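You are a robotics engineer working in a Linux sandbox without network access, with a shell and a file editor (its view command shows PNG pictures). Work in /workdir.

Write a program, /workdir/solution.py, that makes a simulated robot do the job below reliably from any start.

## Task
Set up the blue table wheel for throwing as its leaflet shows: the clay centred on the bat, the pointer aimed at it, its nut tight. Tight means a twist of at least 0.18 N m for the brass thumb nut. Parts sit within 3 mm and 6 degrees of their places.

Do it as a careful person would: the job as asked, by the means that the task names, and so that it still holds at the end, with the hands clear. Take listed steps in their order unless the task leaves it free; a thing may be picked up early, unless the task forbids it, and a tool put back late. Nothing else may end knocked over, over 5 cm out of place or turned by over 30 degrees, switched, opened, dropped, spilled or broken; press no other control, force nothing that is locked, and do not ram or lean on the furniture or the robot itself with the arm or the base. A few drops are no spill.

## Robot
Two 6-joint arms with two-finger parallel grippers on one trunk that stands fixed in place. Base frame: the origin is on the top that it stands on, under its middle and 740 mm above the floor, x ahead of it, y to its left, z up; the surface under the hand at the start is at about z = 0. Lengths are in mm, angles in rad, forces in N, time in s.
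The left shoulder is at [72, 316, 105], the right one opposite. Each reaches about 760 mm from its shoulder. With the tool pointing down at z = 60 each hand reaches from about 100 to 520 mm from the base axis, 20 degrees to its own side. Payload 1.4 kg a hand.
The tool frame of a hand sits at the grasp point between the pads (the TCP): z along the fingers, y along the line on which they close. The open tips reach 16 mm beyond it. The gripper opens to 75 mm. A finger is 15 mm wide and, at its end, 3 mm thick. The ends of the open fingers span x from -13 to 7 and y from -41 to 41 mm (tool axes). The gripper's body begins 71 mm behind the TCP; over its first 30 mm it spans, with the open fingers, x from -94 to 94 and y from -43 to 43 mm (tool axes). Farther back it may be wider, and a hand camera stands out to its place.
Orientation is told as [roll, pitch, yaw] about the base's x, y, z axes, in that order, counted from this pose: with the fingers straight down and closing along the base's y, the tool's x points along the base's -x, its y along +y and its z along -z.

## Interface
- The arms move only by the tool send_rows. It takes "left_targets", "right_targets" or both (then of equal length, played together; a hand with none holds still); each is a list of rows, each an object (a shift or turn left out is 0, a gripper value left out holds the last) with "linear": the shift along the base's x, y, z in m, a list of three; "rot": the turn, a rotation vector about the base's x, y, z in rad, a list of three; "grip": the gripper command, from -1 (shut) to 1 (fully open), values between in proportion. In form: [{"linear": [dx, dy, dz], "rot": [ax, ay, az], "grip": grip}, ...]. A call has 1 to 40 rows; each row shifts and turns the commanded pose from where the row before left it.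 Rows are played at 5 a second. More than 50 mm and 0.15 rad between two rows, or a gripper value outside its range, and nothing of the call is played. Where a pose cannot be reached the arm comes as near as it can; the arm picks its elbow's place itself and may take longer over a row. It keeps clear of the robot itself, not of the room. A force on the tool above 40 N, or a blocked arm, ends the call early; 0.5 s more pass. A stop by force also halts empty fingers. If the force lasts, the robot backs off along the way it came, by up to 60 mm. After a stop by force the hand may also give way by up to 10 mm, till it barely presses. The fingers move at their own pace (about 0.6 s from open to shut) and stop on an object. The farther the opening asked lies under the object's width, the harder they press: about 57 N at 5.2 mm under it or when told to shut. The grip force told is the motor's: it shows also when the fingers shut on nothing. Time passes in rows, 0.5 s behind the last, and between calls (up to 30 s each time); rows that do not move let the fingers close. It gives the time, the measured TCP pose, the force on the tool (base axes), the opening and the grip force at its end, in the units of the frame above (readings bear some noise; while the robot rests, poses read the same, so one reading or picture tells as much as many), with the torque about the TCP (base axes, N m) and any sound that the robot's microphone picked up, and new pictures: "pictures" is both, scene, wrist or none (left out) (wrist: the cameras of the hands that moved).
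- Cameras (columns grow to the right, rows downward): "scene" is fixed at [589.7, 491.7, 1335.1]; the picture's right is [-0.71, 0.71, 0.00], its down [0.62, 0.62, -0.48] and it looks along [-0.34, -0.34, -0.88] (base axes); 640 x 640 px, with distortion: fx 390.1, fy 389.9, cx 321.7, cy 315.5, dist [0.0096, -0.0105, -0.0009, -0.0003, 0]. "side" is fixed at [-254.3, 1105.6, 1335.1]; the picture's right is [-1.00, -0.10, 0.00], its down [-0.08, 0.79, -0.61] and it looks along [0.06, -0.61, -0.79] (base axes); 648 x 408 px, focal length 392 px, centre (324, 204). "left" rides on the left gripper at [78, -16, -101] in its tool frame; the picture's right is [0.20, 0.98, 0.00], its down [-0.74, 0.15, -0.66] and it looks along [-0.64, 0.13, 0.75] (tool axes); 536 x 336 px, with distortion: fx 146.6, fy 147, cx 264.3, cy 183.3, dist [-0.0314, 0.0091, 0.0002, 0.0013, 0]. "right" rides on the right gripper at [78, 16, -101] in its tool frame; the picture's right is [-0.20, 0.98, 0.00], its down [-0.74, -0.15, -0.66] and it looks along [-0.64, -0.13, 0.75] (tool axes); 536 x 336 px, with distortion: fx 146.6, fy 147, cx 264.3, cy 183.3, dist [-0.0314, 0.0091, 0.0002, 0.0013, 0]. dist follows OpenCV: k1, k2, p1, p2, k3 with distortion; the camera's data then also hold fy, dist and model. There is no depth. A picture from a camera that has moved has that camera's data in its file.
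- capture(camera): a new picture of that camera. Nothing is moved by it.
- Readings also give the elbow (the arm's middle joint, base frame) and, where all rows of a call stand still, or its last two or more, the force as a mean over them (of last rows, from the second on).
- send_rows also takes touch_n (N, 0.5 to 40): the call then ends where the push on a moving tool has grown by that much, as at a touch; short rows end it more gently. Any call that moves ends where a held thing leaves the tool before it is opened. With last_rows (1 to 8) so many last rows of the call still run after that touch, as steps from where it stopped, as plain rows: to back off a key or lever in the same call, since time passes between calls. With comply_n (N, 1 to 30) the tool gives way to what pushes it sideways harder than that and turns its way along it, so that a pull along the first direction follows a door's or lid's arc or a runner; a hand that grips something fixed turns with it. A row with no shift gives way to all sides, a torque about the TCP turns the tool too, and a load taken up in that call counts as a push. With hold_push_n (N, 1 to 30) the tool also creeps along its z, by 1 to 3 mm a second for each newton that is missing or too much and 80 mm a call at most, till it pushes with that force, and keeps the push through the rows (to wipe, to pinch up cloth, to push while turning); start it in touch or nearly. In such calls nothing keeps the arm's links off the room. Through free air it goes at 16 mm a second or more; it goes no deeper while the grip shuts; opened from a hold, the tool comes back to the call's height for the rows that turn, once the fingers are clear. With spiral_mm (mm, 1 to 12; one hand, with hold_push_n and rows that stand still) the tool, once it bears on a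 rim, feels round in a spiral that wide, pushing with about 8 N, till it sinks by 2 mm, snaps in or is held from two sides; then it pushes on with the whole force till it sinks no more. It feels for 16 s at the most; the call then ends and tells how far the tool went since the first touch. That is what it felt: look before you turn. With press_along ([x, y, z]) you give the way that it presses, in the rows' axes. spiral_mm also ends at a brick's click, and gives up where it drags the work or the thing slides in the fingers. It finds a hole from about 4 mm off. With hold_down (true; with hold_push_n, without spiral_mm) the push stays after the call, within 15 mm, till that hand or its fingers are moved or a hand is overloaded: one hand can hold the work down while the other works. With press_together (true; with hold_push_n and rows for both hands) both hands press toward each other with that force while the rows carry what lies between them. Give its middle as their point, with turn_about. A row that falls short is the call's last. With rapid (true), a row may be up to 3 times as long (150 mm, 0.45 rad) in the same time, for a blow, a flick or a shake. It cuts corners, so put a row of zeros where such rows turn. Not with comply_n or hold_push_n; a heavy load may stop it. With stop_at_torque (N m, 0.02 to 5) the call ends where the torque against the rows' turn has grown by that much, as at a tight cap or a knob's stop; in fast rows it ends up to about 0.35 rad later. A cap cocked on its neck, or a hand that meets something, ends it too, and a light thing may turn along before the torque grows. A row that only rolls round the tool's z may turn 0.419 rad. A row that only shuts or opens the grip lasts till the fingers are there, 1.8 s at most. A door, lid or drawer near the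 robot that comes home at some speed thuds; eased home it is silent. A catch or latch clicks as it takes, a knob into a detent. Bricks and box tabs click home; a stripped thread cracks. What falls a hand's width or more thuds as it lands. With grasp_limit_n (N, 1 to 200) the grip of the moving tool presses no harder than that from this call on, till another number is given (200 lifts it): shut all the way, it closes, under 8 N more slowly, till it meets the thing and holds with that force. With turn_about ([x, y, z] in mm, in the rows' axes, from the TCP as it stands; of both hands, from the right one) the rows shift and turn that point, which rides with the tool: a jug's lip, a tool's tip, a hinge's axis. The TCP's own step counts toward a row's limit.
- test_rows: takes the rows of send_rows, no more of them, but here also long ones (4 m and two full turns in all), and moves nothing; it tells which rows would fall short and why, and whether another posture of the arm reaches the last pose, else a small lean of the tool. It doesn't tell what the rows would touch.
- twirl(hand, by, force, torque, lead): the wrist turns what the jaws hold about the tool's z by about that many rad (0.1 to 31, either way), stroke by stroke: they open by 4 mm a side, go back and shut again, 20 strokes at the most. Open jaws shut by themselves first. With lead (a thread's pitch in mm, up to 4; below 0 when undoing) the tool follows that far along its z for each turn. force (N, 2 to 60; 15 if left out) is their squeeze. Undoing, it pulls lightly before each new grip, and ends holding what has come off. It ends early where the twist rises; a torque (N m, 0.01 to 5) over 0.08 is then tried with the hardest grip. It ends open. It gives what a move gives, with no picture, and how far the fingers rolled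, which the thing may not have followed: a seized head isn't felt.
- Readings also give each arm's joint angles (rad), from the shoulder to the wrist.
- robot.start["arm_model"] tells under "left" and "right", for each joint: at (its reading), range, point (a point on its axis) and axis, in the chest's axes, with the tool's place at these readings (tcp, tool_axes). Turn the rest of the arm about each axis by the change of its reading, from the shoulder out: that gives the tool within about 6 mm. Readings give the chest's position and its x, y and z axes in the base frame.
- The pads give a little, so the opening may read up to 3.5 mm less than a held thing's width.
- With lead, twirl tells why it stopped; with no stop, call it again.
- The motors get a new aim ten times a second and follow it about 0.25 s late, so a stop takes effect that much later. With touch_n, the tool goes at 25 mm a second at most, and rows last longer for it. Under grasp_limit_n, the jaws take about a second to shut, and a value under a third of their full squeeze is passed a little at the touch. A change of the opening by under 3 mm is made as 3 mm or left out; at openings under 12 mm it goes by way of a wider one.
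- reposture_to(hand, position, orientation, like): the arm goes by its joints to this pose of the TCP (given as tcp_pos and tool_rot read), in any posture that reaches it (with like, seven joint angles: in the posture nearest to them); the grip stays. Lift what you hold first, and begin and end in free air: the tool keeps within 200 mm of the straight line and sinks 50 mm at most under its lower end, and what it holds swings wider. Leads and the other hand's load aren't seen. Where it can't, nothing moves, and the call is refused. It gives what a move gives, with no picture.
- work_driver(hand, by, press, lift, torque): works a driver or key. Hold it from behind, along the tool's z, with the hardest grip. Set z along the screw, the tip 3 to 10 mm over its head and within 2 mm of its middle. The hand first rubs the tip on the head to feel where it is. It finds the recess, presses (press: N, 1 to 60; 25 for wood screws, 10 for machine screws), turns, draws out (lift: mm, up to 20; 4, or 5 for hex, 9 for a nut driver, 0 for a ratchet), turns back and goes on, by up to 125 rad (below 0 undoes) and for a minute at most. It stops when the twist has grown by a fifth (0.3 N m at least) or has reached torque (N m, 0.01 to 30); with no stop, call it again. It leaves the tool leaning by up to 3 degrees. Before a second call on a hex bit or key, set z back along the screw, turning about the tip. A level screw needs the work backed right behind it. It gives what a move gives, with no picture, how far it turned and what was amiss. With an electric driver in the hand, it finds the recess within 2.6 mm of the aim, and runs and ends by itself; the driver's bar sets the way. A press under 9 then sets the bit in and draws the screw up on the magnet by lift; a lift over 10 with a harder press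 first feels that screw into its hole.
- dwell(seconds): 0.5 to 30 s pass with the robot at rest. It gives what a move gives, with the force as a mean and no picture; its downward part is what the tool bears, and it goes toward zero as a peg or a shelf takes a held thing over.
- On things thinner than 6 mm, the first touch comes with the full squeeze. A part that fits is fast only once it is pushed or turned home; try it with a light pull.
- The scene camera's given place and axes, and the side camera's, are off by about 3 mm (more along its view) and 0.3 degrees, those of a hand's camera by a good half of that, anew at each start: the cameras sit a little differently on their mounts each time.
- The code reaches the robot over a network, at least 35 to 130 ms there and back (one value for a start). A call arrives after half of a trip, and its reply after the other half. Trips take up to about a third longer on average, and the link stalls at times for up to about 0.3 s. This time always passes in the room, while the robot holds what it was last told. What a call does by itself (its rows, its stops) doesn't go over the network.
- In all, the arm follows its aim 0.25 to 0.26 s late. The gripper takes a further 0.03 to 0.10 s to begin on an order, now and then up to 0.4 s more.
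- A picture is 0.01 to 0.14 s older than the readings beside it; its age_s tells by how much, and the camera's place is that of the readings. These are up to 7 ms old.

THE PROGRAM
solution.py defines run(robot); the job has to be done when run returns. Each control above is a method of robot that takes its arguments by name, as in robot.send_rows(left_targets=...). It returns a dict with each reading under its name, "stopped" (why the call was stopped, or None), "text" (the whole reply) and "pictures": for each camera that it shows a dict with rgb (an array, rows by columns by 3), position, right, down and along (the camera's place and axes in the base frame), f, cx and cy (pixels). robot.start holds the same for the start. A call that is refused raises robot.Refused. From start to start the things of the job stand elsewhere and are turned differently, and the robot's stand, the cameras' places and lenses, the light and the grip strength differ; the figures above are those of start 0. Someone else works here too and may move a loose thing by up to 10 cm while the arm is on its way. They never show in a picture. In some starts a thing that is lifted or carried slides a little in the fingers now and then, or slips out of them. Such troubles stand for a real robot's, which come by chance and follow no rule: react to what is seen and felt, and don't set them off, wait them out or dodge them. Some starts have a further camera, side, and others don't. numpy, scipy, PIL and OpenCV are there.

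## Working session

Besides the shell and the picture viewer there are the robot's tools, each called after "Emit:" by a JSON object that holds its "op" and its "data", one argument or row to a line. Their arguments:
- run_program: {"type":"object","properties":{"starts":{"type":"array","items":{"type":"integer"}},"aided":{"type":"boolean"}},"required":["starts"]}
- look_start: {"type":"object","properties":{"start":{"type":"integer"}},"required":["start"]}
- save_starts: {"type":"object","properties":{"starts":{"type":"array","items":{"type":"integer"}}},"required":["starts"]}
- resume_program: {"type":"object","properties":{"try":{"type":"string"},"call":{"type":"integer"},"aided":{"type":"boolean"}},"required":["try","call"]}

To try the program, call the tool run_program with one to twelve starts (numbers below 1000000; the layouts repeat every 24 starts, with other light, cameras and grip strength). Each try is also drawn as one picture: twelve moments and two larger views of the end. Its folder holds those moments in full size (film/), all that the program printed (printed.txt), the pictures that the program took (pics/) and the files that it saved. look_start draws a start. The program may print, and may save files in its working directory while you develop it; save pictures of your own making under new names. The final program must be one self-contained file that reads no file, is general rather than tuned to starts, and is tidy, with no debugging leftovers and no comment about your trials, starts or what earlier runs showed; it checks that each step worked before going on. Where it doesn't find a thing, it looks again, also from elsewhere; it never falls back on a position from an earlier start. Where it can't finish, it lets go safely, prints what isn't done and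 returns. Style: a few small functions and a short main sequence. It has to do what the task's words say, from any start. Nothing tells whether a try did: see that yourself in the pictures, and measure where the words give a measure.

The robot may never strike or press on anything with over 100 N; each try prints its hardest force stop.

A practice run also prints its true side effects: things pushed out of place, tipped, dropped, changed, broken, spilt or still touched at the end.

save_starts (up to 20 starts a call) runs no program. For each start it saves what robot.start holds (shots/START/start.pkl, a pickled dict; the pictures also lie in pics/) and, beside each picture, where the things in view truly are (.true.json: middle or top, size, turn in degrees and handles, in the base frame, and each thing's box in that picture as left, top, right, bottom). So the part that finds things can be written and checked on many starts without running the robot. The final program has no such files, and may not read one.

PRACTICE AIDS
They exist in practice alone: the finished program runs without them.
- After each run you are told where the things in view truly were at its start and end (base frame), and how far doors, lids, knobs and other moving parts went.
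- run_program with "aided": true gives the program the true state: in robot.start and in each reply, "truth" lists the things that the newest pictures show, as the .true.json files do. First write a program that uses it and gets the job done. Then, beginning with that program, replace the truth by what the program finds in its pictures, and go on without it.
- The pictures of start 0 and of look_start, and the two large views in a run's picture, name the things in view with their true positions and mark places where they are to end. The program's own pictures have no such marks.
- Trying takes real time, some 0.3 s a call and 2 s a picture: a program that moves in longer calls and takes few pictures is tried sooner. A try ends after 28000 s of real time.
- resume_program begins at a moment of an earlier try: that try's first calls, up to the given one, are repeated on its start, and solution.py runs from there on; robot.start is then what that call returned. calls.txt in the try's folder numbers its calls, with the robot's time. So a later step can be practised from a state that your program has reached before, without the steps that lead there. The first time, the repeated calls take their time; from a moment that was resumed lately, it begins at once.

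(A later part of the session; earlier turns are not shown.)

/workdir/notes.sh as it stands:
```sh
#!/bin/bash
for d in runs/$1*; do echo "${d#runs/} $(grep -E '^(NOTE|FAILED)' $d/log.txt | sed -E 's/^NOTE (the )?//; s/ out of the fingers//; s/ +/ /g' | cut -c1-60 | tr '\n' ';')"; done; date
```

Emit:
{"op": "run_program", "data": {
  "starts": [2442,2444,2424,2425,2427,2428,2429,2430,2431,2432,2433,2434]
}}

```text
start 2442: the program ran to its end; ended at 1422 s after 738 calls; force stops 0; side effects: none; picture: runs/077_start2442/film.png
truly, at the start (base frame, mm): splash pan half middle [321.0, 343.0, 20.0], turned -2.0 degrees; splash pan half middle [357.0, 495.0, 20.0], turned -3.0 degrees; aluminium head middle [313.0, -101.0, 10.0], turned -98.0 degrees; small red bat middle [498.0, -102.0, 33.0], turned -90.0 degrees; stiff clay ball middle [152.0, -203.0, 22.0], turned -108.0 degrees; bat pin middle [363.0, -268.0, 29.0], turned -96.0 degrees; bat pin middle [407.0, -272.0, 29.0], turned -96.0 degrees; gauge post middle [457.0, -277.0, 72.0], turned -96.0 degrees; gauge pointer middle [552.0, 283.0, 8.0], turned -103.0 degrees; brass thumb nut middle [650.0, -221.0, 7.0], turned -111.0 degrees; pin rack middle [412.0, -273.0, 15.0], turned -96.0 degrees; blue bar die middle [416.0, -370.0, 5.0], turned -90.0 degrees; red strap die middle [338.0, -370.0, 5.0], turned -90.0 degrees; white piston middle [495.0, -370.0, 19.0], turned -90.0 degrees; table wheel middle [380.0, 130.0, 56.0], turned -90.0 degrees; banded barrel middle [360.0, -460.0, 37.0], turned -90.0 degrees
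truly, at the end (base frame, mm): splash pan half middle [319.0, 129.0, 86.0], turned 90.0 degrees; splash pan half middle [441.0, 130.0, 86.0], turned -90.0 degrees; aluminium head middle [380.0, 130.0, 104.0], turned -90.0 degrees; small red bat middle [380.0, 131.0, 119.0], turned -90.0 degrees; stiff clay ball middle [380.0, 131.0, 145.0], turned -110.0 degrees; bat pin middle [380.0, 73.0, 113.0], turned -62.0 degrees; gauge post middle [482.0, 28.0, 134.0], turned -45.0 degrees; gauge pointer middle [451.0, 59.0, 183.0], turned -46.0 degrees; brass thumb nut middle [482.0, 28.0, 198.0], turned -92.0 degrees; banded barrel middle [360.0, -460.0, 37.0], turned -90.0 degrees; red strap die middle [338.0, -370.0, 5.0], turned -90.0 degrees; die ring middle [265.0, -460.0, 7.0], turned -90.0 degrees; yellow coil die middle [260.0, -370.0, 5.0], turned -90.0 degrees; blue bar die middle [416.0, -370.0, 5.0], turned -90.0 degrees; clay slug middle [475.0, -455.0, 24.0], turned -90.0 degrees; pin rack middle [412.0, -272.0, 15.0], turned -96.0 degrees

start 2444: the program ran to its end; ended at 1356 s after 747 calls; force stops 0; side effects: none; picture: runs/077_start2444/film.png
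truly, at the start (base frame, mm): splash pan half middle [344.0, 340.0, 20.0], turned -1.0 degrees; splash pan half middle [341.0, 493.0, 20.0], turned -2.0 degrees; aluminium head middle [307.0, -99.0, 10.0], turned -78.0 degrees; small red bat middle [498.0, -102.0, 33.0], turned -90.0 degrees; stiff clay ball middle [248.0, -247.0, 22.0], turned -76.0 degrees; bat pin middle [360.0, -263.0, 29.0], turned -88.0 degrees; bat pin middle [405.0, -262.0, 29.0], turned -88.0 degrees; gauge post middle [455.0, -260.0, 72.0], turned -88.0 degrees; gauge pointer middle [551.0, 281.0, 8.0], turned -99.0 degrees; brass thumb nut middle [517.0, -264.0, 7.0], turned -66.0 degrees; pin rack middle [410.0, -262.0, 15.0], turned -88.0 degrees; blue bar die middle [416.0, -370.0, 5.0], turned -90.0 degrees; red strap die middle [338.0, -370.0, 5.0], turned -90.0 degrees; white piston middle [495.0, -370.0, 19.0], turned -90.0 degrees; table wheel middle [380.0, 130.0, 56.0], turned -90.0 degrees; banded barrel middle [360.0, -460.0, 37.0], turned -90.0 degrees
truly, at the end (base frame, mm): splash pan half middle [319.0, 129.0, 86.0], turned 90.0 degrees; splash pan half middle [441.0, 131.0, 86.0], turned -90.0 degrees; aluminium head middle [380.0, 130.0, 104.0], turned -90.0 degrees; small red bat middle [379.0, 131.0, 119.0], turned -90.0 degrees; stiff clay ball middle [379.0, 131.0, 145.0], turned -72.0 degrees; bat pin middle [379.0, 189.0, 113.0], turned -58.0 degrees; bat pin middle [379.0, 73.0, 113.0], turned -60.0 degrees; gauge post middle [482.0, 29.0, 134.0], turned -45.0 degrees; gauge pointer middle [450.0, 60.0, 183.0], turned -45.0 degrees; brass thumb nut middle [482.0, 29.0, 198.0], turned -137.0 degrees; banded barrel middle [360.0, -460.0, 37.0], turned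 -90.0 degrees; red strap die middle [338.0, -370.0, 5.0], turned -90.0 degrees; die ring middle [265.0, -460.0, 7.0], turned -90.0 degrees; yellow coil die middle [260.0, -370.0, 5.0], turned -90.0 degrees; blue bar die middle [416.0, -370.0, 5.0], turned -90.0 degrees; clay slug middle [475.0, -455.0, 24.0], turned -90.0 degrees

start 2424: the program ran to its end; ended at 1337 s after 663 calls; force stops 0; side effects: none; picture: runs/077_start2424/film.png
truly, at the start (base frame, mm): splash pan half middle [353.0, 448.0, 20.0], turned 0.0 degrees; splash pan half middle [371.0, 597.0, 20.0], turned -5.0 degrees; aluminium head middle [253.0, -2.0, 10.0], turned -90.0 degrees; small red bat middle [487.0, 1.0, 33.0], turned -95.0 degrees; stiff clay ball middle [177.0, -139.0, 22.0], turned -86.0 degrees; bat pin middle [353.0, -144.0, 29.0], turned -92.0 degrees; bat pin middle [398.0, -146.0, 29.0], turned -92.0 degrees; gauge post middle [448.0, -148.0, 72.0], turned -92.0 degrees; gauge pointer middle [557.0, 488.0, 8.0], turned -95.0 degrees; brass thumb nut middle [407.0, -208.0, 7.0], turned -108.0 degrees; banded barrel middle [360.0, -360.0, 37.0], turned -90.0 degrees; blue bar die middle [416.0, -270.0, 5.0], turned -90.0 degrees; red strap die middle [338.0, -270.0, 5.0], turned -90.0 degrees; clay slug middle [475.0, -355.0, 24.0], turned -90.0 degrees; white piston middle [495.0, -270.0, 19.0], turned -90.0 degrees; pin rack middle [403.0, -146.0, 15.0], turned -92.0 degrees
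truly, at the end (base frame, mm): splash pan half middle [319.0, 229.0, 86.0], turned 90.0 degrees; splash pan half middle [441.0, 231.0, 86.0], turned -90.0 degrees; aluminium head middle [380.0, 230.0, 104.0], turned -90.0 degrees; small red bat middle [380.0, 229.0, 119.0], turned -90.0 degrees; stiff clay ball middle [380.0, 229.0, 145.0], turned 11.0 degrees; bat pin middle [380.0, 171.0, 113.0], turned -121.0 degrees; gauge post middle [482.0, 128.0, 134.0], turned -43.0 degrees; gauge pointer middle [450.0, 159.0, 183.0], turned -45.0 degrees; brass thumb nut middle [482.0, 128.0, 198.0], turned -82.0 degrees; banded barrel middle [360.0, -360.0, 37.0], turned -90.0 degrees; die ring middle [265.0, -360.0, 7.0], turned -90.0 degrees; clay slug middle [475.0, -355.0, 24.0], turned -90.0 degrees; red strap die middle [338.0, -270.0, 5.0], turned -90.0 degrees; table wheel middle [380.0, 230.0, 56.0], turned -90.0 degrees; yellow coil die middle [260.0, -270.0, 5.0], turned -90.0 degrees; blue bar die middle [416.0, -270.0, 5.0], turned -90.0 degrees

start 2425: the program ran to its end; ended at 1540 s after 777 calls; force stops 0; side effects: none; picture: runs/077_start2425/film.png
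truly, at the start (base frame, mm): splash pan half middle [375.0, 437.0, 20.0], turned -1.0 degrees; splash pan half middle [373.0, 587.0, 20.0], turned -4.0 degrees; aluminium head middle [315.0, -14.0, 10.0], turned -92.0 degrees; small red bat middle [491.0, -3.0, 33.0], turned -92.0 degrees; stiff clay ball middle [221.0, -149.0, 22.0], turned -119.0 degrees; bat pin middle [362.0, -183.0, 29.0], turned -75.0 degrees; bat pin middle [405.0, -171.0, 29.0], turned -75.0 degrees; gauge post middle [453.0, -158.0, 72.0], turned -75.0 degrees; gauge pointer middle [538.0, 434.0, 8.0], turned -89.0 degrees; brass thumb nut middle [630.0, -73.0, 7.0], turned -105.0 degrees; table wheel middle [380.0, 230.0, 56.0], turned -90.0 degrees; banded barrel middle [360.0, -360.0, 37.0], turned -90.0 degrees; blue bar die middle [416.0, -270.0, 5.0], turned -90.0 degrees; red strap die middle [338.0, -270.0, 5.0], turned -90.0 degrees; clay slug middle [475.0, -355.0, 24.0], turned -90.0 degrees; white piston middle [495.0, -270.0, 19.0], turned -90.0 degrees
truly, at the end (base frame, mm): splash pan half middle [319.0, 229.0, 86.0], turned 90.0 degrees; splash pan half middle [440.0, 231.0, 86.0], turned -90.0 degrees; aluminium head middle [380.0, 230.0, 104.0], turned -89.0 degrees; small red bat middle [380.0, 229.0, 119.0], turned -89.0 degrees; stiff clay ball middle [380.0, 230.0, 145.0], turned -24.0 degrees; bat pin middle [380.0, 172.0, 113.0], turned -61.0 degrees; gauge post middle [482.0, 128.0, 134.0], turned -48.0 degrees; gauge pointer middle [450.0, 160.0, 183.0], turned -45.0 degrees; brass thumb nut middle [482.0, 129.0, 198.0], turned -160.0 degrees; banded barrel middle [360.0, -360.0, 37.0], turned -90.0 degrees; die ring middle [265.0, -360.0, 7.0], turned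 -90.0 degrees; clay slug middle [475.0, -355.0, 24.0], turned -90.0 degrees; red strap die middle [338.0, -270.0, 5.0], turned -90.0 degrees; table wheel middle [380.0, 230.0, 56.0], turned -90.0 degrees; yellow coil die middle [260.0, -270.0, 5.0], turned -90.0 degrees; blue bar die middle [416.0, -270.0, 5.0], turned -90.0 degrees

start 2427: the program ran to its end; ended at 1492 s after 797 calls; force stops 0; side effects: none; picture: runs/077_start2427/film.png
truly, at the start (base frame, mm): splash pan half middle [333.0, 362.0, 20.0], turned 0.0 degrees; splash pan half middle [380.0, 499.0, 20.0], turned 0.0 degrees; aluminium head middle [285.0, -93.0, 10.0], turned -84.0 degrees; small red bat middle [498.0, -102.0, 33.0], turned -90.0 degrees; stiff clay ball middle [193.0, -249.0, 22.0], turned -77.0 degrees; bat pin middle [351.0, -238.0, 29.0], turned -82.0 degrees; bat pin middle [396.0, -232.0, 29.0], turned -82.0 degrees; gauge post middle [445.0, -225.0, 72.0], turned -82.0 degrees; gauge pointer middle [545.0, 324.0, 8.0], turned -90.0 degrees; brass thumb nut middle [587.0, -234.0, 7.0], turned -84.0 degrees; pin rack middle [401.0, -231.0, 15.0], turned -82.0 degrees; blue bar die middle [416.0, -370.0, 5.0], turned -90.0 degrees; red strap die middle [338.0, -370.0, 5.0], turned -90.0 degrees; white piston middle [495.0, -370.0, 19.0], turned -90.0 degrees; table wheel middle [380.0, 130.0, 56.0], turned -90.0 degrees; banded barrel middle [360.0, -460.0, 37.0], turned -90.0 degrees
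truly, at the end (base frame, mm): splash pan half middle [318.0, 129.0, 86.0], turned 90.0 degrees; splash pan half middle [440.0, 130.0, 86.0], turned -90.0 degrees; aluminium head middle [380.0, 130.0, 104.0], turned -89.0 degrees; small red bat middle [380.0, 131.0, 119.0], turned -89.0 degrees; stiff clay ball middle [380.0, 131.0, 145.0], turned -77.0 degrees; bat pin middle [381.0, 73.0, 113.0], turned -60.0 degrees; gauge post middle [482.0, 29.0, 134.0], turned -46.0 degrees; gauge pointer middle [450.0, 61.0, 183.0], turned -45.0 degrees; brass thumb nut middle [481.0, 29.0, 198.0], turned -97.0 degrees; banded barrel middle [360.0, -460.0, 37.0], turned -90.0 degrees; red strap die middle [338.0, -370.0, 5.0], turned -90.0 degrees; die ring middle [265.0, -460.0, 7.0], turned -90.0 degrees; yellow coil die middle [260.0, -370.0, 5.0], turned -90.0 degrees; blue bar die middle [416.0, -370.0, 5.0], turned -90.0 degrees; clay slug middle [475.0, -455.0, 24.0], turned -90.0 degrees; white piston middle [495.0, -370.0, 19.0], turned -90.0 degrees

start 2428: the program ran to its end; ended at 1196 s after 636 calls; force stops 0; side effects: none; picture: runs/077_start2428/film.png
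truly, at the start (base frame, mm): splash pan half middle [327.0, 449.0, 20.0], turned 1.0 degrees; splash pan half middle [378.0, 606.0, 20.0], turned 0.0 degrees; aluminium head middle [236.0, -6.0, 10.0], turned -87.0 degrees; small red bat middle [489.0, -3.0, 33.0], turned -90.0 degrees; stiff clay ball middle [165.0, -147.0, 22.0], turned -82.0 degrees; bat pin middle [339.0, -138.0, 29.0], turned -100.0 degrees; bat pin middle [384.0, -146.0, 29.0], turned -100.0 degrees; gauge post middle [433.0, -154.0, 72.0], turned -100.0 degrees; gauge pointer middle [544.0, 421.0, 8.0], turned -76.0 degrees; brass thumb nut middle [645.0, -67.0, 7.0], turned -91.0 degrees; table wheel middle [380.0, 230.0, 56.0], turned -90.0 degrees; banded barrel middle [360.0, -360.0, 37.0], turned -90.0 degrees; blue bar die middle [416.0, -270.0, 5.0], turned -90.0 degrees; red strap die middle [338.0, -270.0, 5.0], turned -90.0 degrees; clay slug middle [475.0, -355.0, 24.0], turned -90.0 degrees; white piston middle [495.0, -270.0, 19.0], turned -90.0 degrees
truly, at the end (base frame, mm): splash pan half middle [318.0, 229.0, 86.0], turned 90.0 degrees; splash pan half middle [440.0, 231.0, 86.0], turned -90.0 degrees; aluminium head middle [380.0, 230.0, 104.0], turned -89.0 degrees; small red bat middle [380.0, 231.0, 119.0], turned -88.0 degrees; stiff clay ball middle [379.0, 230.0, 145.0], turned -19.0 degrees; bat pin middle [382.0, 173.0, 113.0], turned -91.0 degrees; gauge post middle [481.0, 129.0, 134.0], turned -45.0 degrees; gauge pointer middle [449.0, 161.0, 183.0], turned -45.0 degrees; brass thumb nut middle [481.0, 130.0, 198.0], turned -171.0 degrees; banded barrel middle [360.0, -360.0, 37.0], turned -90.0 degrees; die ring middle [265.0, -360.0, 7.0], turned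 -90.0 degrees; clay slug middle [475.0, -355.0, 24.0], turned -90.0 degrees; red strap die middle [338.0, -270.0, 5.0], turned -90.0 degrees; table wheel middle [380.0, 230.0, 56.0], turned -90.0 degrees; yellow coil die middle [260.0, -270.0, 5.0], turned -90.0 degrees; blue bar die middle [416.0, -270.0, 5.0], turned -90.0 degrees

start 2429: the program ran to its end; ended at 1251 s after 701 calls; force stops 0; side effects: none; picture: runs/077_start2429/film.png
truly, at the start (base frame, mm): splash pan half middle [391.0, 334.0, 20.0], turned -1.0 degrees; splash pan half middle [384.0, 488.0, 20.0], turned 3.0 degrees; aluminium head middle [282.0, -92.0, 10.0], turned -94.0 degrees; small red bat middle [495.0, -101.0, 33.0], turned -86.0 degrees; stiff clay ball middle [145.0, -181.0, 22.0], turned -106.0 degrees; bat pin middle [338.0, -233.0, 29.0], turned -95.0 degrees; bat pin middle [383.0, -237.0, 29.0], turned -95.0 degrees; gauge post middle [433.0, -241.0, 72.0], turned -95.0 degrees; gauge pointer middle [568.0, 395.0, 8.0], turned -90.0 degrees; brass thumb nut middle [646.0, -128.0, 7.0], turned -81.0 degrees; pin rack middle [388.0, -237.0, 15.0], turned -95.0 degrees; blue bar die middle [416.0, -370.0, 5.0], turned -90.0 degrees; red strap die middle [338.0, -370.0, 5.0], turned -90.0 degrees; white piston middle [495.0, -370.0, 19.0], turned -90.0 degrees; banded barrel middle [360.0, -460.0, 37.0], turned -90.0 degrees; table wheel middle [380.0, 130.0, 56.0], turned -90.0 degrees
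truly, at the end (base frame, mm): splash pan half middle [319.0, 129.0, 86.0], turned 90.0 degrees; splash pan half middle [441.0, 130.0, 86.0], turned -90.0 degrees; aluminium head middle [380.0, 130.0, 104.0], turned -90.0 degrees; small red bat middle [381.0, 131.0, 119.0], turned -90.0 degrees; stiff clay ball middle [380.0, 130.0, 145.0], turned -77.0 degrees; bat pin middle [381.0, 73.0, 113.0], turned -60.0 degrees; gauge post middle [482.0, 29.0, 134.0], turned -44.0 degrees; gauge pointer middle [450.0, 59.0, 183.0], turned -45.0 degrees; brass thumb nut middle [482.0, 29.0, 198.0], turned -135.0 degrees; banded barrel middle [360.0, -460.0, 37.0], turned -90.0 degrees; red strap die middle [338.0, -370.0, 5.0], turned -90.0 degrees; die ring middle [265.0, -460.0, 7.0], turned -90.0 degrees; yellow coil die middle [260.0, -370.0, 5.0], turned -90.0 degrees; blue bar die middle [416.0, -370.0, 5.0], turned -90.0 degrees; clay slug middle [475.0, -455.0, 24.0], turned -90.0 degrees; white piston middle [495.0, -370.0, 19.0], turned -90.0 degrees

start 2430: the program ran to its end; ended at 1280 s after 706 calls; force stops 0; side effects: none; picture: runs/077_start2430/film.png
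truly, at the start (base frame, mm): splash pan half middle [363.0, 348.0, 20.0], turned 1.0 degrees; splash pan half middle [365.0, 500.0, 20.0], turned 3.0 degrees; aluminium head middle [280.0, -113.0, 10.0], turned -91.0 degrees; small red bat middle [490.0, -113.0, 33.0], turned -85.0 degrees; stiff clay ball middle [235.0, -239.0, 22.0], turned -78.0 degrees; bat pin middle [352.0, -249.0, 29.0], turned -107.0 degrees; bat pin middle [395.0, -261.0, 29.0], turned -107.0 degrees; gauge post middle [443.0, -276.0, 72.0], turned -107.0 degrees; gauge pointer middle [557.0, 417.0, 8.0], turned -122.0 degrees; brass thumb nut middle [629.0, -205.0, 7.0], turned -101.0 degrees; pin rack middle [400.0, -263.0, 15.0], turned -107.0 degrees; blue bar die middle [416.0, -370.0, 5.0], turned -90.0 degrees; red strap die middle [338.0, -370.0, 5.0], turned -90.0 degrees; white piston middle [495.0, -370.0, 19.0], turned -90.0 degrees; table wheel middle [380.0, 130.0, 56.0], turned -90.0 degrees; banded barrel middle [360.0, -460.0, 37.0], turned -90.0 degrees
truly, at the end (base frame, mm): splash pan half middle [319.0, 130.0, 86.0], turned 90.0 degrees; splash pan half middle [441.0, 130.0, 86.0], turned -90.0 degrees; aluminium head middle [380.0, 130.0, 104.0], turned -91.0 degrees; small red bat middle [379.0, 131.0, 119.0], turned -91.0 degrees; stiff clay ball middle [379.0, 131.0, 145.0], turned -82.0 degrees; bat pin middle [379.0, 73.0, 113.0], turned -61.0 degrees; gauge post middle [482.0, 29.0, 134.0], turned -47.0 degrees; gauge pointer middle [450.0, 61.0, 183.0], turned -46.0 degrees; brass thumb nut middle [481.0, 30.0, 198.0], turned -83.0 degrees; banded barrel middle [360.0, -460.0, 37.0], turned -90.0 degrees; red strap die middle [338.0, -370.0, 5.0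], turned -90.0 degrees; die ring middle [265.0, -460.0, 7.0], turned -90.0 degrees; yellow coil die middle [260.0, -370.0, 5.0], turned -90.0 degrees; blue bar die middle [416.0, -370.0, 5.0], turned -90.0 degrees; clay slug middle [475.0, -455.0, 24.0], turned -90.0 degrees; pin rack middle [400.0, -263.0, 15.0], turned -107.0 degrees

start 2431: the program ran to its end; ended at 1944 s after 888 calls; force stops 0; side effects: none; picture: runs/077_start2431/film.png
truly, at the start (base frame, mm): splash pan half middle [389.0, 347.0, 20.0], turned -4.0 degrees; splash pan half middle [341.0, 501.0, 20.0], turned 2.0 degrees; aluminium head middle [246.0, -104.0, 10.0], turned -97.0 degrees; small red bat middle [492.0, -110.0, 33.0], turned -94.0 degrees; stiff clay ball middle [253.0, -280.0, 22.0], turned -117.0 degrees; bat pin middle [357.0, -248.0, 29.0], turned -118.0 degrees; bat pin middle [397.0, -269.0, 29.0], turned -118.0 degrees; gauge post middle [441.0, -293.0, 72.0], turned -118.0 degrees; gauge pointer middle [547.0, 415.0, 8.0], turned -94.0 degrees; brass thumb nut middle [557.0, -244.0, 7.0], turned -121.0 degrees; pin rack middle [402.0, -272.0, 15.0], turned -118.0 degrees; blue bar die middle [416.0, -370.0, 5.0], turned -90.0 degrees; red strap die middle [338.0, -370.0, 5.0], turned -90.0 degrees; white piston middle [495.0, -370.0, 19.0], turned -90.0 degrees; banded barrel middle [360.0, -460.0, 37.0], turned -90.0 degrees; table wheel middle [380.0, 130.0, 56.0], turned -90.0 degrees
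truly, at the end (base frame, mm): splash pan half middle [319.0, 129.0, 86.0], turned 90.0 degrees; splash pan half middle [440.0, 130.0, 86.0], turned -90.0 degrees; aluminium head middle [380.0, 130.0, 104.0], turned -90.0 degrees; small red bat middle [380.0, 130.0, 119.0], turned -90.0 degrees; stiff clay ball middle [380.0, 130.0, 145.0], turned -112.0 degrees; bat pin middle [380.0, 72.0, 113.0], turned -75.0 degrees; gauge post middle [482.0, 28.0, 134.0], turned -43.0 degrees; gauge pointer middle [450.0, 60.0, 183.0], turned -45.0 degrees; brass thumb nut middle [482.0, 29.0, 198.0], turned -89.0 degrees; banded barrel middle [360.0, -460.0, 37.0], turned -90.0 degrees; red strap die middle [338.0, -370.0, 5.0], turned -90.0 degrees; die ring middle [265.0, -460.0, 7.0], turned -90.0 degrees; yellow coil die middle [260.0, -370.0, 5.0], turned -90.0 degrees; blue bar die middle [416.0, -370.0, 5.0], turned -90.0 degrees; clay slug middle [475.0, -455.0, 24.0], turned -90.0 degrees; pin rack middle [401.0, -272.0, 15.0], turned -117.0 degrees

start 2432: the program ran to its end; ended at 2114 s after 891 calls; force stops 0; side effects: none; picture: runs/077_start2432/film.png
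truly, at the start (base frame, mm): splash pan half middle [392.0, 347.0, 20.0], turned 1.0 degrees; splash pan half middle [380.0, 499.0, 20.0], turned 0.0 degrees; aluminium head middle [293.0, -98.0, 10.0], turned -80.0 degrees; small red bat middle [495.0, -104.0, 33.0], turned -90.0 degrees; stiff clay ball middle [205.0, -241.0, 22.0], turned -107.0 degrees; bat pin middle [370.0, -266.0, 29.0], turned -98.0 degrees; bat pin middle [414.0, -272.0, 29.0], turned -98.0 degrees; gauge post middle [464.0, -279.0, 72.0], turned -98.0 degrees; gauge pointer middle [555.0, 346.0, 8.0], turned -95.0 degrees; brass thumb nut middle [537.0, -260.0, 7.0], turned -62.0 degrees; pin rack middle [419.0, -272.0, 15.0], turned -98.0 degrees; blue bar die middle [416.0, -370.0, 5.0], turned -90.0 degrees; red strap die middle [338.0, -370.0, 5.0], turned -90.0 degrees; white piston middle [495.0, -370.0, 19.0], turned -90.0 degrees; banded barrel middle [360.0, -460.0, 37.0], turned -90.0 degrees; table wheel middle [380.0, 130.0, 56.0], turned -90.0 degrees
truly, at the end (base frame, mm): splash pan half middle [319.0, 129.0, 86.0], turned 90.0 degrees; splash pan half middle [442.0, 130.0, 86.0], turned -90.0 degrees; aluminium head middle [380.0, 130.0, 104.0], turned -90.0 degrees; small red bat middle [379.0, 130.0, 119.0], turned -90.0 degrees; stiff clay ball middle [380.0, 130.0, 145.0], turned -72.0 degrees; bat pin middle [379.0, 73.0, 113.0], turned -76.0 degrees; gauge post middle [482.0, 29.0, 134.0], turned 137.0 degrees; gauge pointer middle [450.0, 60.0, 183.0], turned -45.0 degrees; brass thumb nut middle [481.0, 29.0, 198.0], turned -37.0 degrees; banded barrel middle [360.0, -460.0, 37.0], turned -90.0 degrees; red strap die middle [338.0, -370.0, 5.0], turned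 -90.0 degrees; die ring middle [265.0, -460.0, 7.0], turned -90.0 degrees; yellow coil die middle [260.0, -370.0, 5.0], turned -90.0 degrees; blue bar die middle [416.0, -370.0, 5.0], turned -90.0 degrees; clay slug middle [475.0, -455.0, 24.0], turned -90.0 degrees; pin rack middle [419.0, -272.0, 15.0], turned -98.0 degrees

start 2433: the program ran to its end; ended at 1301 s after 688 calls; force stops 0; side effects: none; picture: runs/077_start2433/film.png
truly, at the start (base frame, mm): splash pan half middle [334.0, 455.0, 20.0], turned 0.0 degrees; splash pan half middle [380.0, 599.0, 20.0], turned 0.0 degrees; aluminium head middle [290.0, -19.0, 10.0], turned -89.0 degrees; small red bat middle [488.0, 1.0, 33.0], turned -95.0 degrees; stiff clay ball middle [186.0, -160.0, 22.0], turned -78.0 degrees; bat pin middle [351.0, -148.0, 29.0], turned -97.0 degrees; bat pin middle [396.0, -154.0, 29.0], turned -97.0 degrees; gauge post middle [445.0, -160.0, 72.0], turned -97.0 degrees; gauge pointer middle [522.0, 447.0, 8.0], turned -85.0 degrees; brass thumb nut middle [630.0, -73.0, 7.0], turned -93.0 degrees; banded barrel middle [360.0, -360.0, 37.0], turned -90.0 degrees; blue bar die middle [416.0, -270.0, 5.0], turned -90.0 degrees; red strap die middle [338.0, -270.0, 5.0], turned -90.0 degrees; clay slug middle [475.0, -355.0, 24.0], turned -90.0 degrees; white piston middle [495.0, -270.0, 19.0], turned -90.0 degrees; pin rack middle [400.0, -154.0, 15.0], turned -97.0 degrees
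truly, at the end (base frame, mm): splash pan half middle [319.0, 229.0, 86.0], turned 90.0 degrees; splash pan half middle [442.0, 231.0, 86.0], turned -90.0 degrees; aluminium head middle [380.0, 230.0, 104.0], turned -90.0 degrees; small red bat middle [379.0, 229.0, 119.0], turned -90.0 degrees; stiff clay ball middle [380.0, 230.0, 145.0], turned -5.0 degrees; bat pin middle [379.0, 287.0, 113.0], turned -60.0 degrees; bat pin middle [380.0, 171.0, 113.0], turned -91.0 degrees; gauge post middle [482.0, 128.0, 134.0], turned -44.0 degrees; gauge pointer middle [450.0, 159.0, 183.0], turned -45.0 degrees; brass thumb nut middle [482.0, 128.0, 198.0], turned -162.0 degrees; banded barrel middle [360.0, -360.0, 37.0], turned -90.0 degrees; die ring middle [265.0, -360.0, 7.0], turned -90.0 degrees; clay slug middle [475.0, -355.0, 24.0], turned -90.0 degrees; red strap die middle [338.0, -270.0, 5.0], turned -90.0 degrees; table wheel middle [380.0, 230.0, 56.0], turned -90.0 degrees; yellow coil die middle [260.0, -270.0, 5.0], turned -90.0 degrees

start 2434: the program ran to its end; ended at 1351 s after 711 calls; force stops 0; side effects: none; picture: runs/077_start2434/film.png
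truly, at the start (base frame, mm): splash pan half middle [311.0, 441.0, 20.0], turned 4.0 degrees; splash pan half middle [343.0, 593.0, 20.0], turned 3.0 degrees; aluminium head middle [261.0, 6.0, 10.0], turned -90.0 degrees; small red bat middle [486.0, 9.0, 33.0], turned -90.0 degrees; stiff clay ball middle [232.0, -165.0, 22.0], turned -87.0 degrees; bat pin middle [356.0, -148.0, 29.0], turned -103.0 degrees; bat pin middle [400.0, -158.0, 29.0], turned -103.0 degrees; gauge post middle [448.0, -169.0, 72.0], turned -103.0 degrees; gauge pointer middle [487.0, 434.0, 8.0], turned -68.0 degrees; brass thumb nut middle [526.0, -176.0, 7.0], turned -117.0 degrees; banded barrel middle [360.0, -360.0, 37.0], turned -90.0 degrees; blue bar die middle [416.0, -270.0, 5.0], turned -90.0 degrees; red strap die middle [338.0, -270.0, 5.0], turned -90.0 degrees; clay slug middle [475.0, -355.0, 24.0], turned -90.0 degrees; white piston middle [495.0, -270.0, 19.0], turned -90.0 degrees; pin rack middle [405.0, -159.0, 15.0], turned -103.0 degrees
truly, at the end (base frame, mm): splash pan half middle [318.0, 229.0, 86.0], turned 90.0 degrees; splash pan half middle [441.0, 231.0, 86.0], turned -90.0 degrees; aluminium head middle [380.0, 230.0, 104.0], turned -90.0 degrees; small red bat middle [381.0, 230.0, 119.0], turned -90.0 degrees; stiff clay ball middle [381.0, 230.0, 145.0], turned -21.0 degrees; bat pin middle [381.0, 172.0, 113.0], turned -92.0 degrees; gauge post middle [482.0, 128.0, 134.0], turned -45.0 degrees; gauge pointer middle [450.0, 160.0, 183.0], turned -45.0 degrees; brass thumb nut middle [481.0, 129.0, 198.0], turned -88.0 degrees; banded barrel middle [360.0, -360.0, 37.0], turned -90.0 degrees; die ring middle [265.0, -360.0, 7.0], turned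 -90.0 degrees; clay slug middle [475.0, -355.0, 24.0], turned -90.0 degrees; table wheel middle [380.0, 230.0, 56.0], turned -90.0 degrees; red strap die middle [338.0, -270.0, 5.0], turned -90.0 degrees; yellow coil die middle [260.0, -270.0, 5.0], turned -90.0 degrees; blue bar die middle [416.0, -270.0, 5.0], turned -90.0 degrees
```

```bash
cd /workdir && ./notes.sh 077 2>&1 | head -80; ls; wc -l src/*.py
```

```text
077_start2424 pointer slipped;
077_start2425 nut slipped;nut slipped;
077_start2427 pointer slipped;
077_start2428 
077_start2429 
077_start2430 off its seat [ 1.41 -0. -0.51 -1.19 -0.17 0.03] -0.6;
077_start2431 head slipped;off its seat [ 1.76 1.05 -0.33 -0.72 -0.03 -0.41] -0.4;ball is not where it was;off its seat [ 1.4 1.67 -0.06 0.12 0.06 -0.26] -0.1;off its seat [-0.88 -0.85 -0.05 0.07 -0.03 0.02] -0.1;pointer is not where it was;pointer slipped;
077_start2432 pan slipped;pan is not where it was;ball slipped;post slipped;nudge right 1.4 [-13.39 32.34 0. ];neither hand can take the post to its place;post slipped;
077_start2433 off its seat [-1.35 0.66 -1.18 0.3 -0.47 -0.12] -1.2;
077_start2434 off its seat [ 1.24 -0.48 0.01 -0.07 -0. 0.03] 0.0;
077_start2442 off its seat [0.77 1.08 0.08 1.15 0.11 0.31] 0.1;off its seat [-1.28 0.18 -0.05 0.08 0.01 0.09] -0.1;
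077_start2444 off its seat [-1.57 0.01 -0.04 -0.05 0.1 0.01] -0.0;
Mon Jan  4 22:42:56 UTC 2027
a0.py
a1.py
a2.py
a3.py
a4.py
b1.py
b2.py
b3.py
b5.py
ba.py
ba0.pkl
ba1.pkl
ba2.pkl
ba2.py
ba3.py
base0.py
build.py
c0.py
c1.py
c2.py
c3.py
cb.pkl
cb.py
cm.py
cm2.py
cv.py
cv2_.py
cv3.py
d1.py
d2.py
d3.py
d4.py
devhook.py
devlib.py
df.py
dv.py
e1.py
e2.py
e3.py
e4.py
ed.py
f1.py
f2.py
f3.py
fb.py
ff.py
fin.py
fin2.py
fin3.py
fin4.py
final_v1.py
final_v2.py
final_v3.py
fz.py
g1.py
g2.py
g3.py
g4.py
ga.py
gb.py
h0.py
h1.py
h1a.out
h2.py
h3.py
h4.py
h5.py
h6.py
ha_a.out
ha_b.out
hb.py
hb_a.out
hb_b.out
hc.py
hd_045_start107.pkl
hd_046_start112.pkl
hs.py
k0.py
kfit.py
kin.py
lf.py
lf2.py
lg.sh
lg2.sh
lg3.sh
lg4.sh
lg5.sh
lg6.sh
lg7.sh
m1.py
m1a.out
m2.py
m205.out
m3.py
m4.py
m5.py
mL.pkl
m_035_start111.pkl
m_035_start77.pkl
m_035_start90.pkl
m_035_start92.pkl
m_035_start96.pkl
m_035_start97.pkl
mem.py
mem2.py
models0.py
mont.py
notes.sh
nt.py
o1.out
o1_old.out
o2.out
o2_old.out
o3.py
ortho.py
ovm.py
p1.py
p2.py
p3.py
p4.py
pics
q1.py
r1.py
r10.out
r10.py
r11.py
r2.py
r3.py
r4.py
r5.py
r6.py
r6a.out
r6b.out
r7.py
r8.pkl
r8.py
r9.py
rp.py
runs
s1.out
s1.py
s2.py
s3.py
s3_0.pkl
s3_1.pkl
s4.py
s5.py
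s5_0.pkl
s5_1.pkl
s6.py
s7.py
sh.sh
shots
sl.py
solution.py
src
src_v1
src_v10
src_v11
src_v12
src_v13
src_v14
src_v15
src_v2
src_v3
src_v4
src_v5
src_v6
src_v7
src_v8
src_v9
st1.py
st2.py
st2a.out
st2b.out
st3.py
st3a.out
st3b.out
start0
survey.py
sv.py
sv2.py
sv3.py
sv_a.out
sv_b.out
t1.py
t2.py
t3.py
t4.py
t5.py
t6.py
t7.out
t7.py
t7a.out
t7b.out
t8.out
t8.py
t8a.out
t9.py
t_app.py
tb.py
tb2.py
tbl.py
tc.pkl
tc.py
tc2.py
v
x1.py
x10.py
x11.py
x12.py
x13.py
x14.py
x15.py
x16.py
x17.py
x2.py
x3.py
x4.py
x5.py
x6.py
x7.py
x8.py
x9.py
xdrop.py
zb.py
zm.py
   103 src/10_poses.py
   162 src/20_shapes.py
    82 src/30_kinematics.py
    99 src/40_belief.py
   225 src/50_vision.py
   282 src/60_arm.py
   235 src/70_cell.py
   218 src/75_grasps.py
   462 src/80_handling.py
   152 src/85_nut.py
    77 src/90_main.py
  2097 total
```

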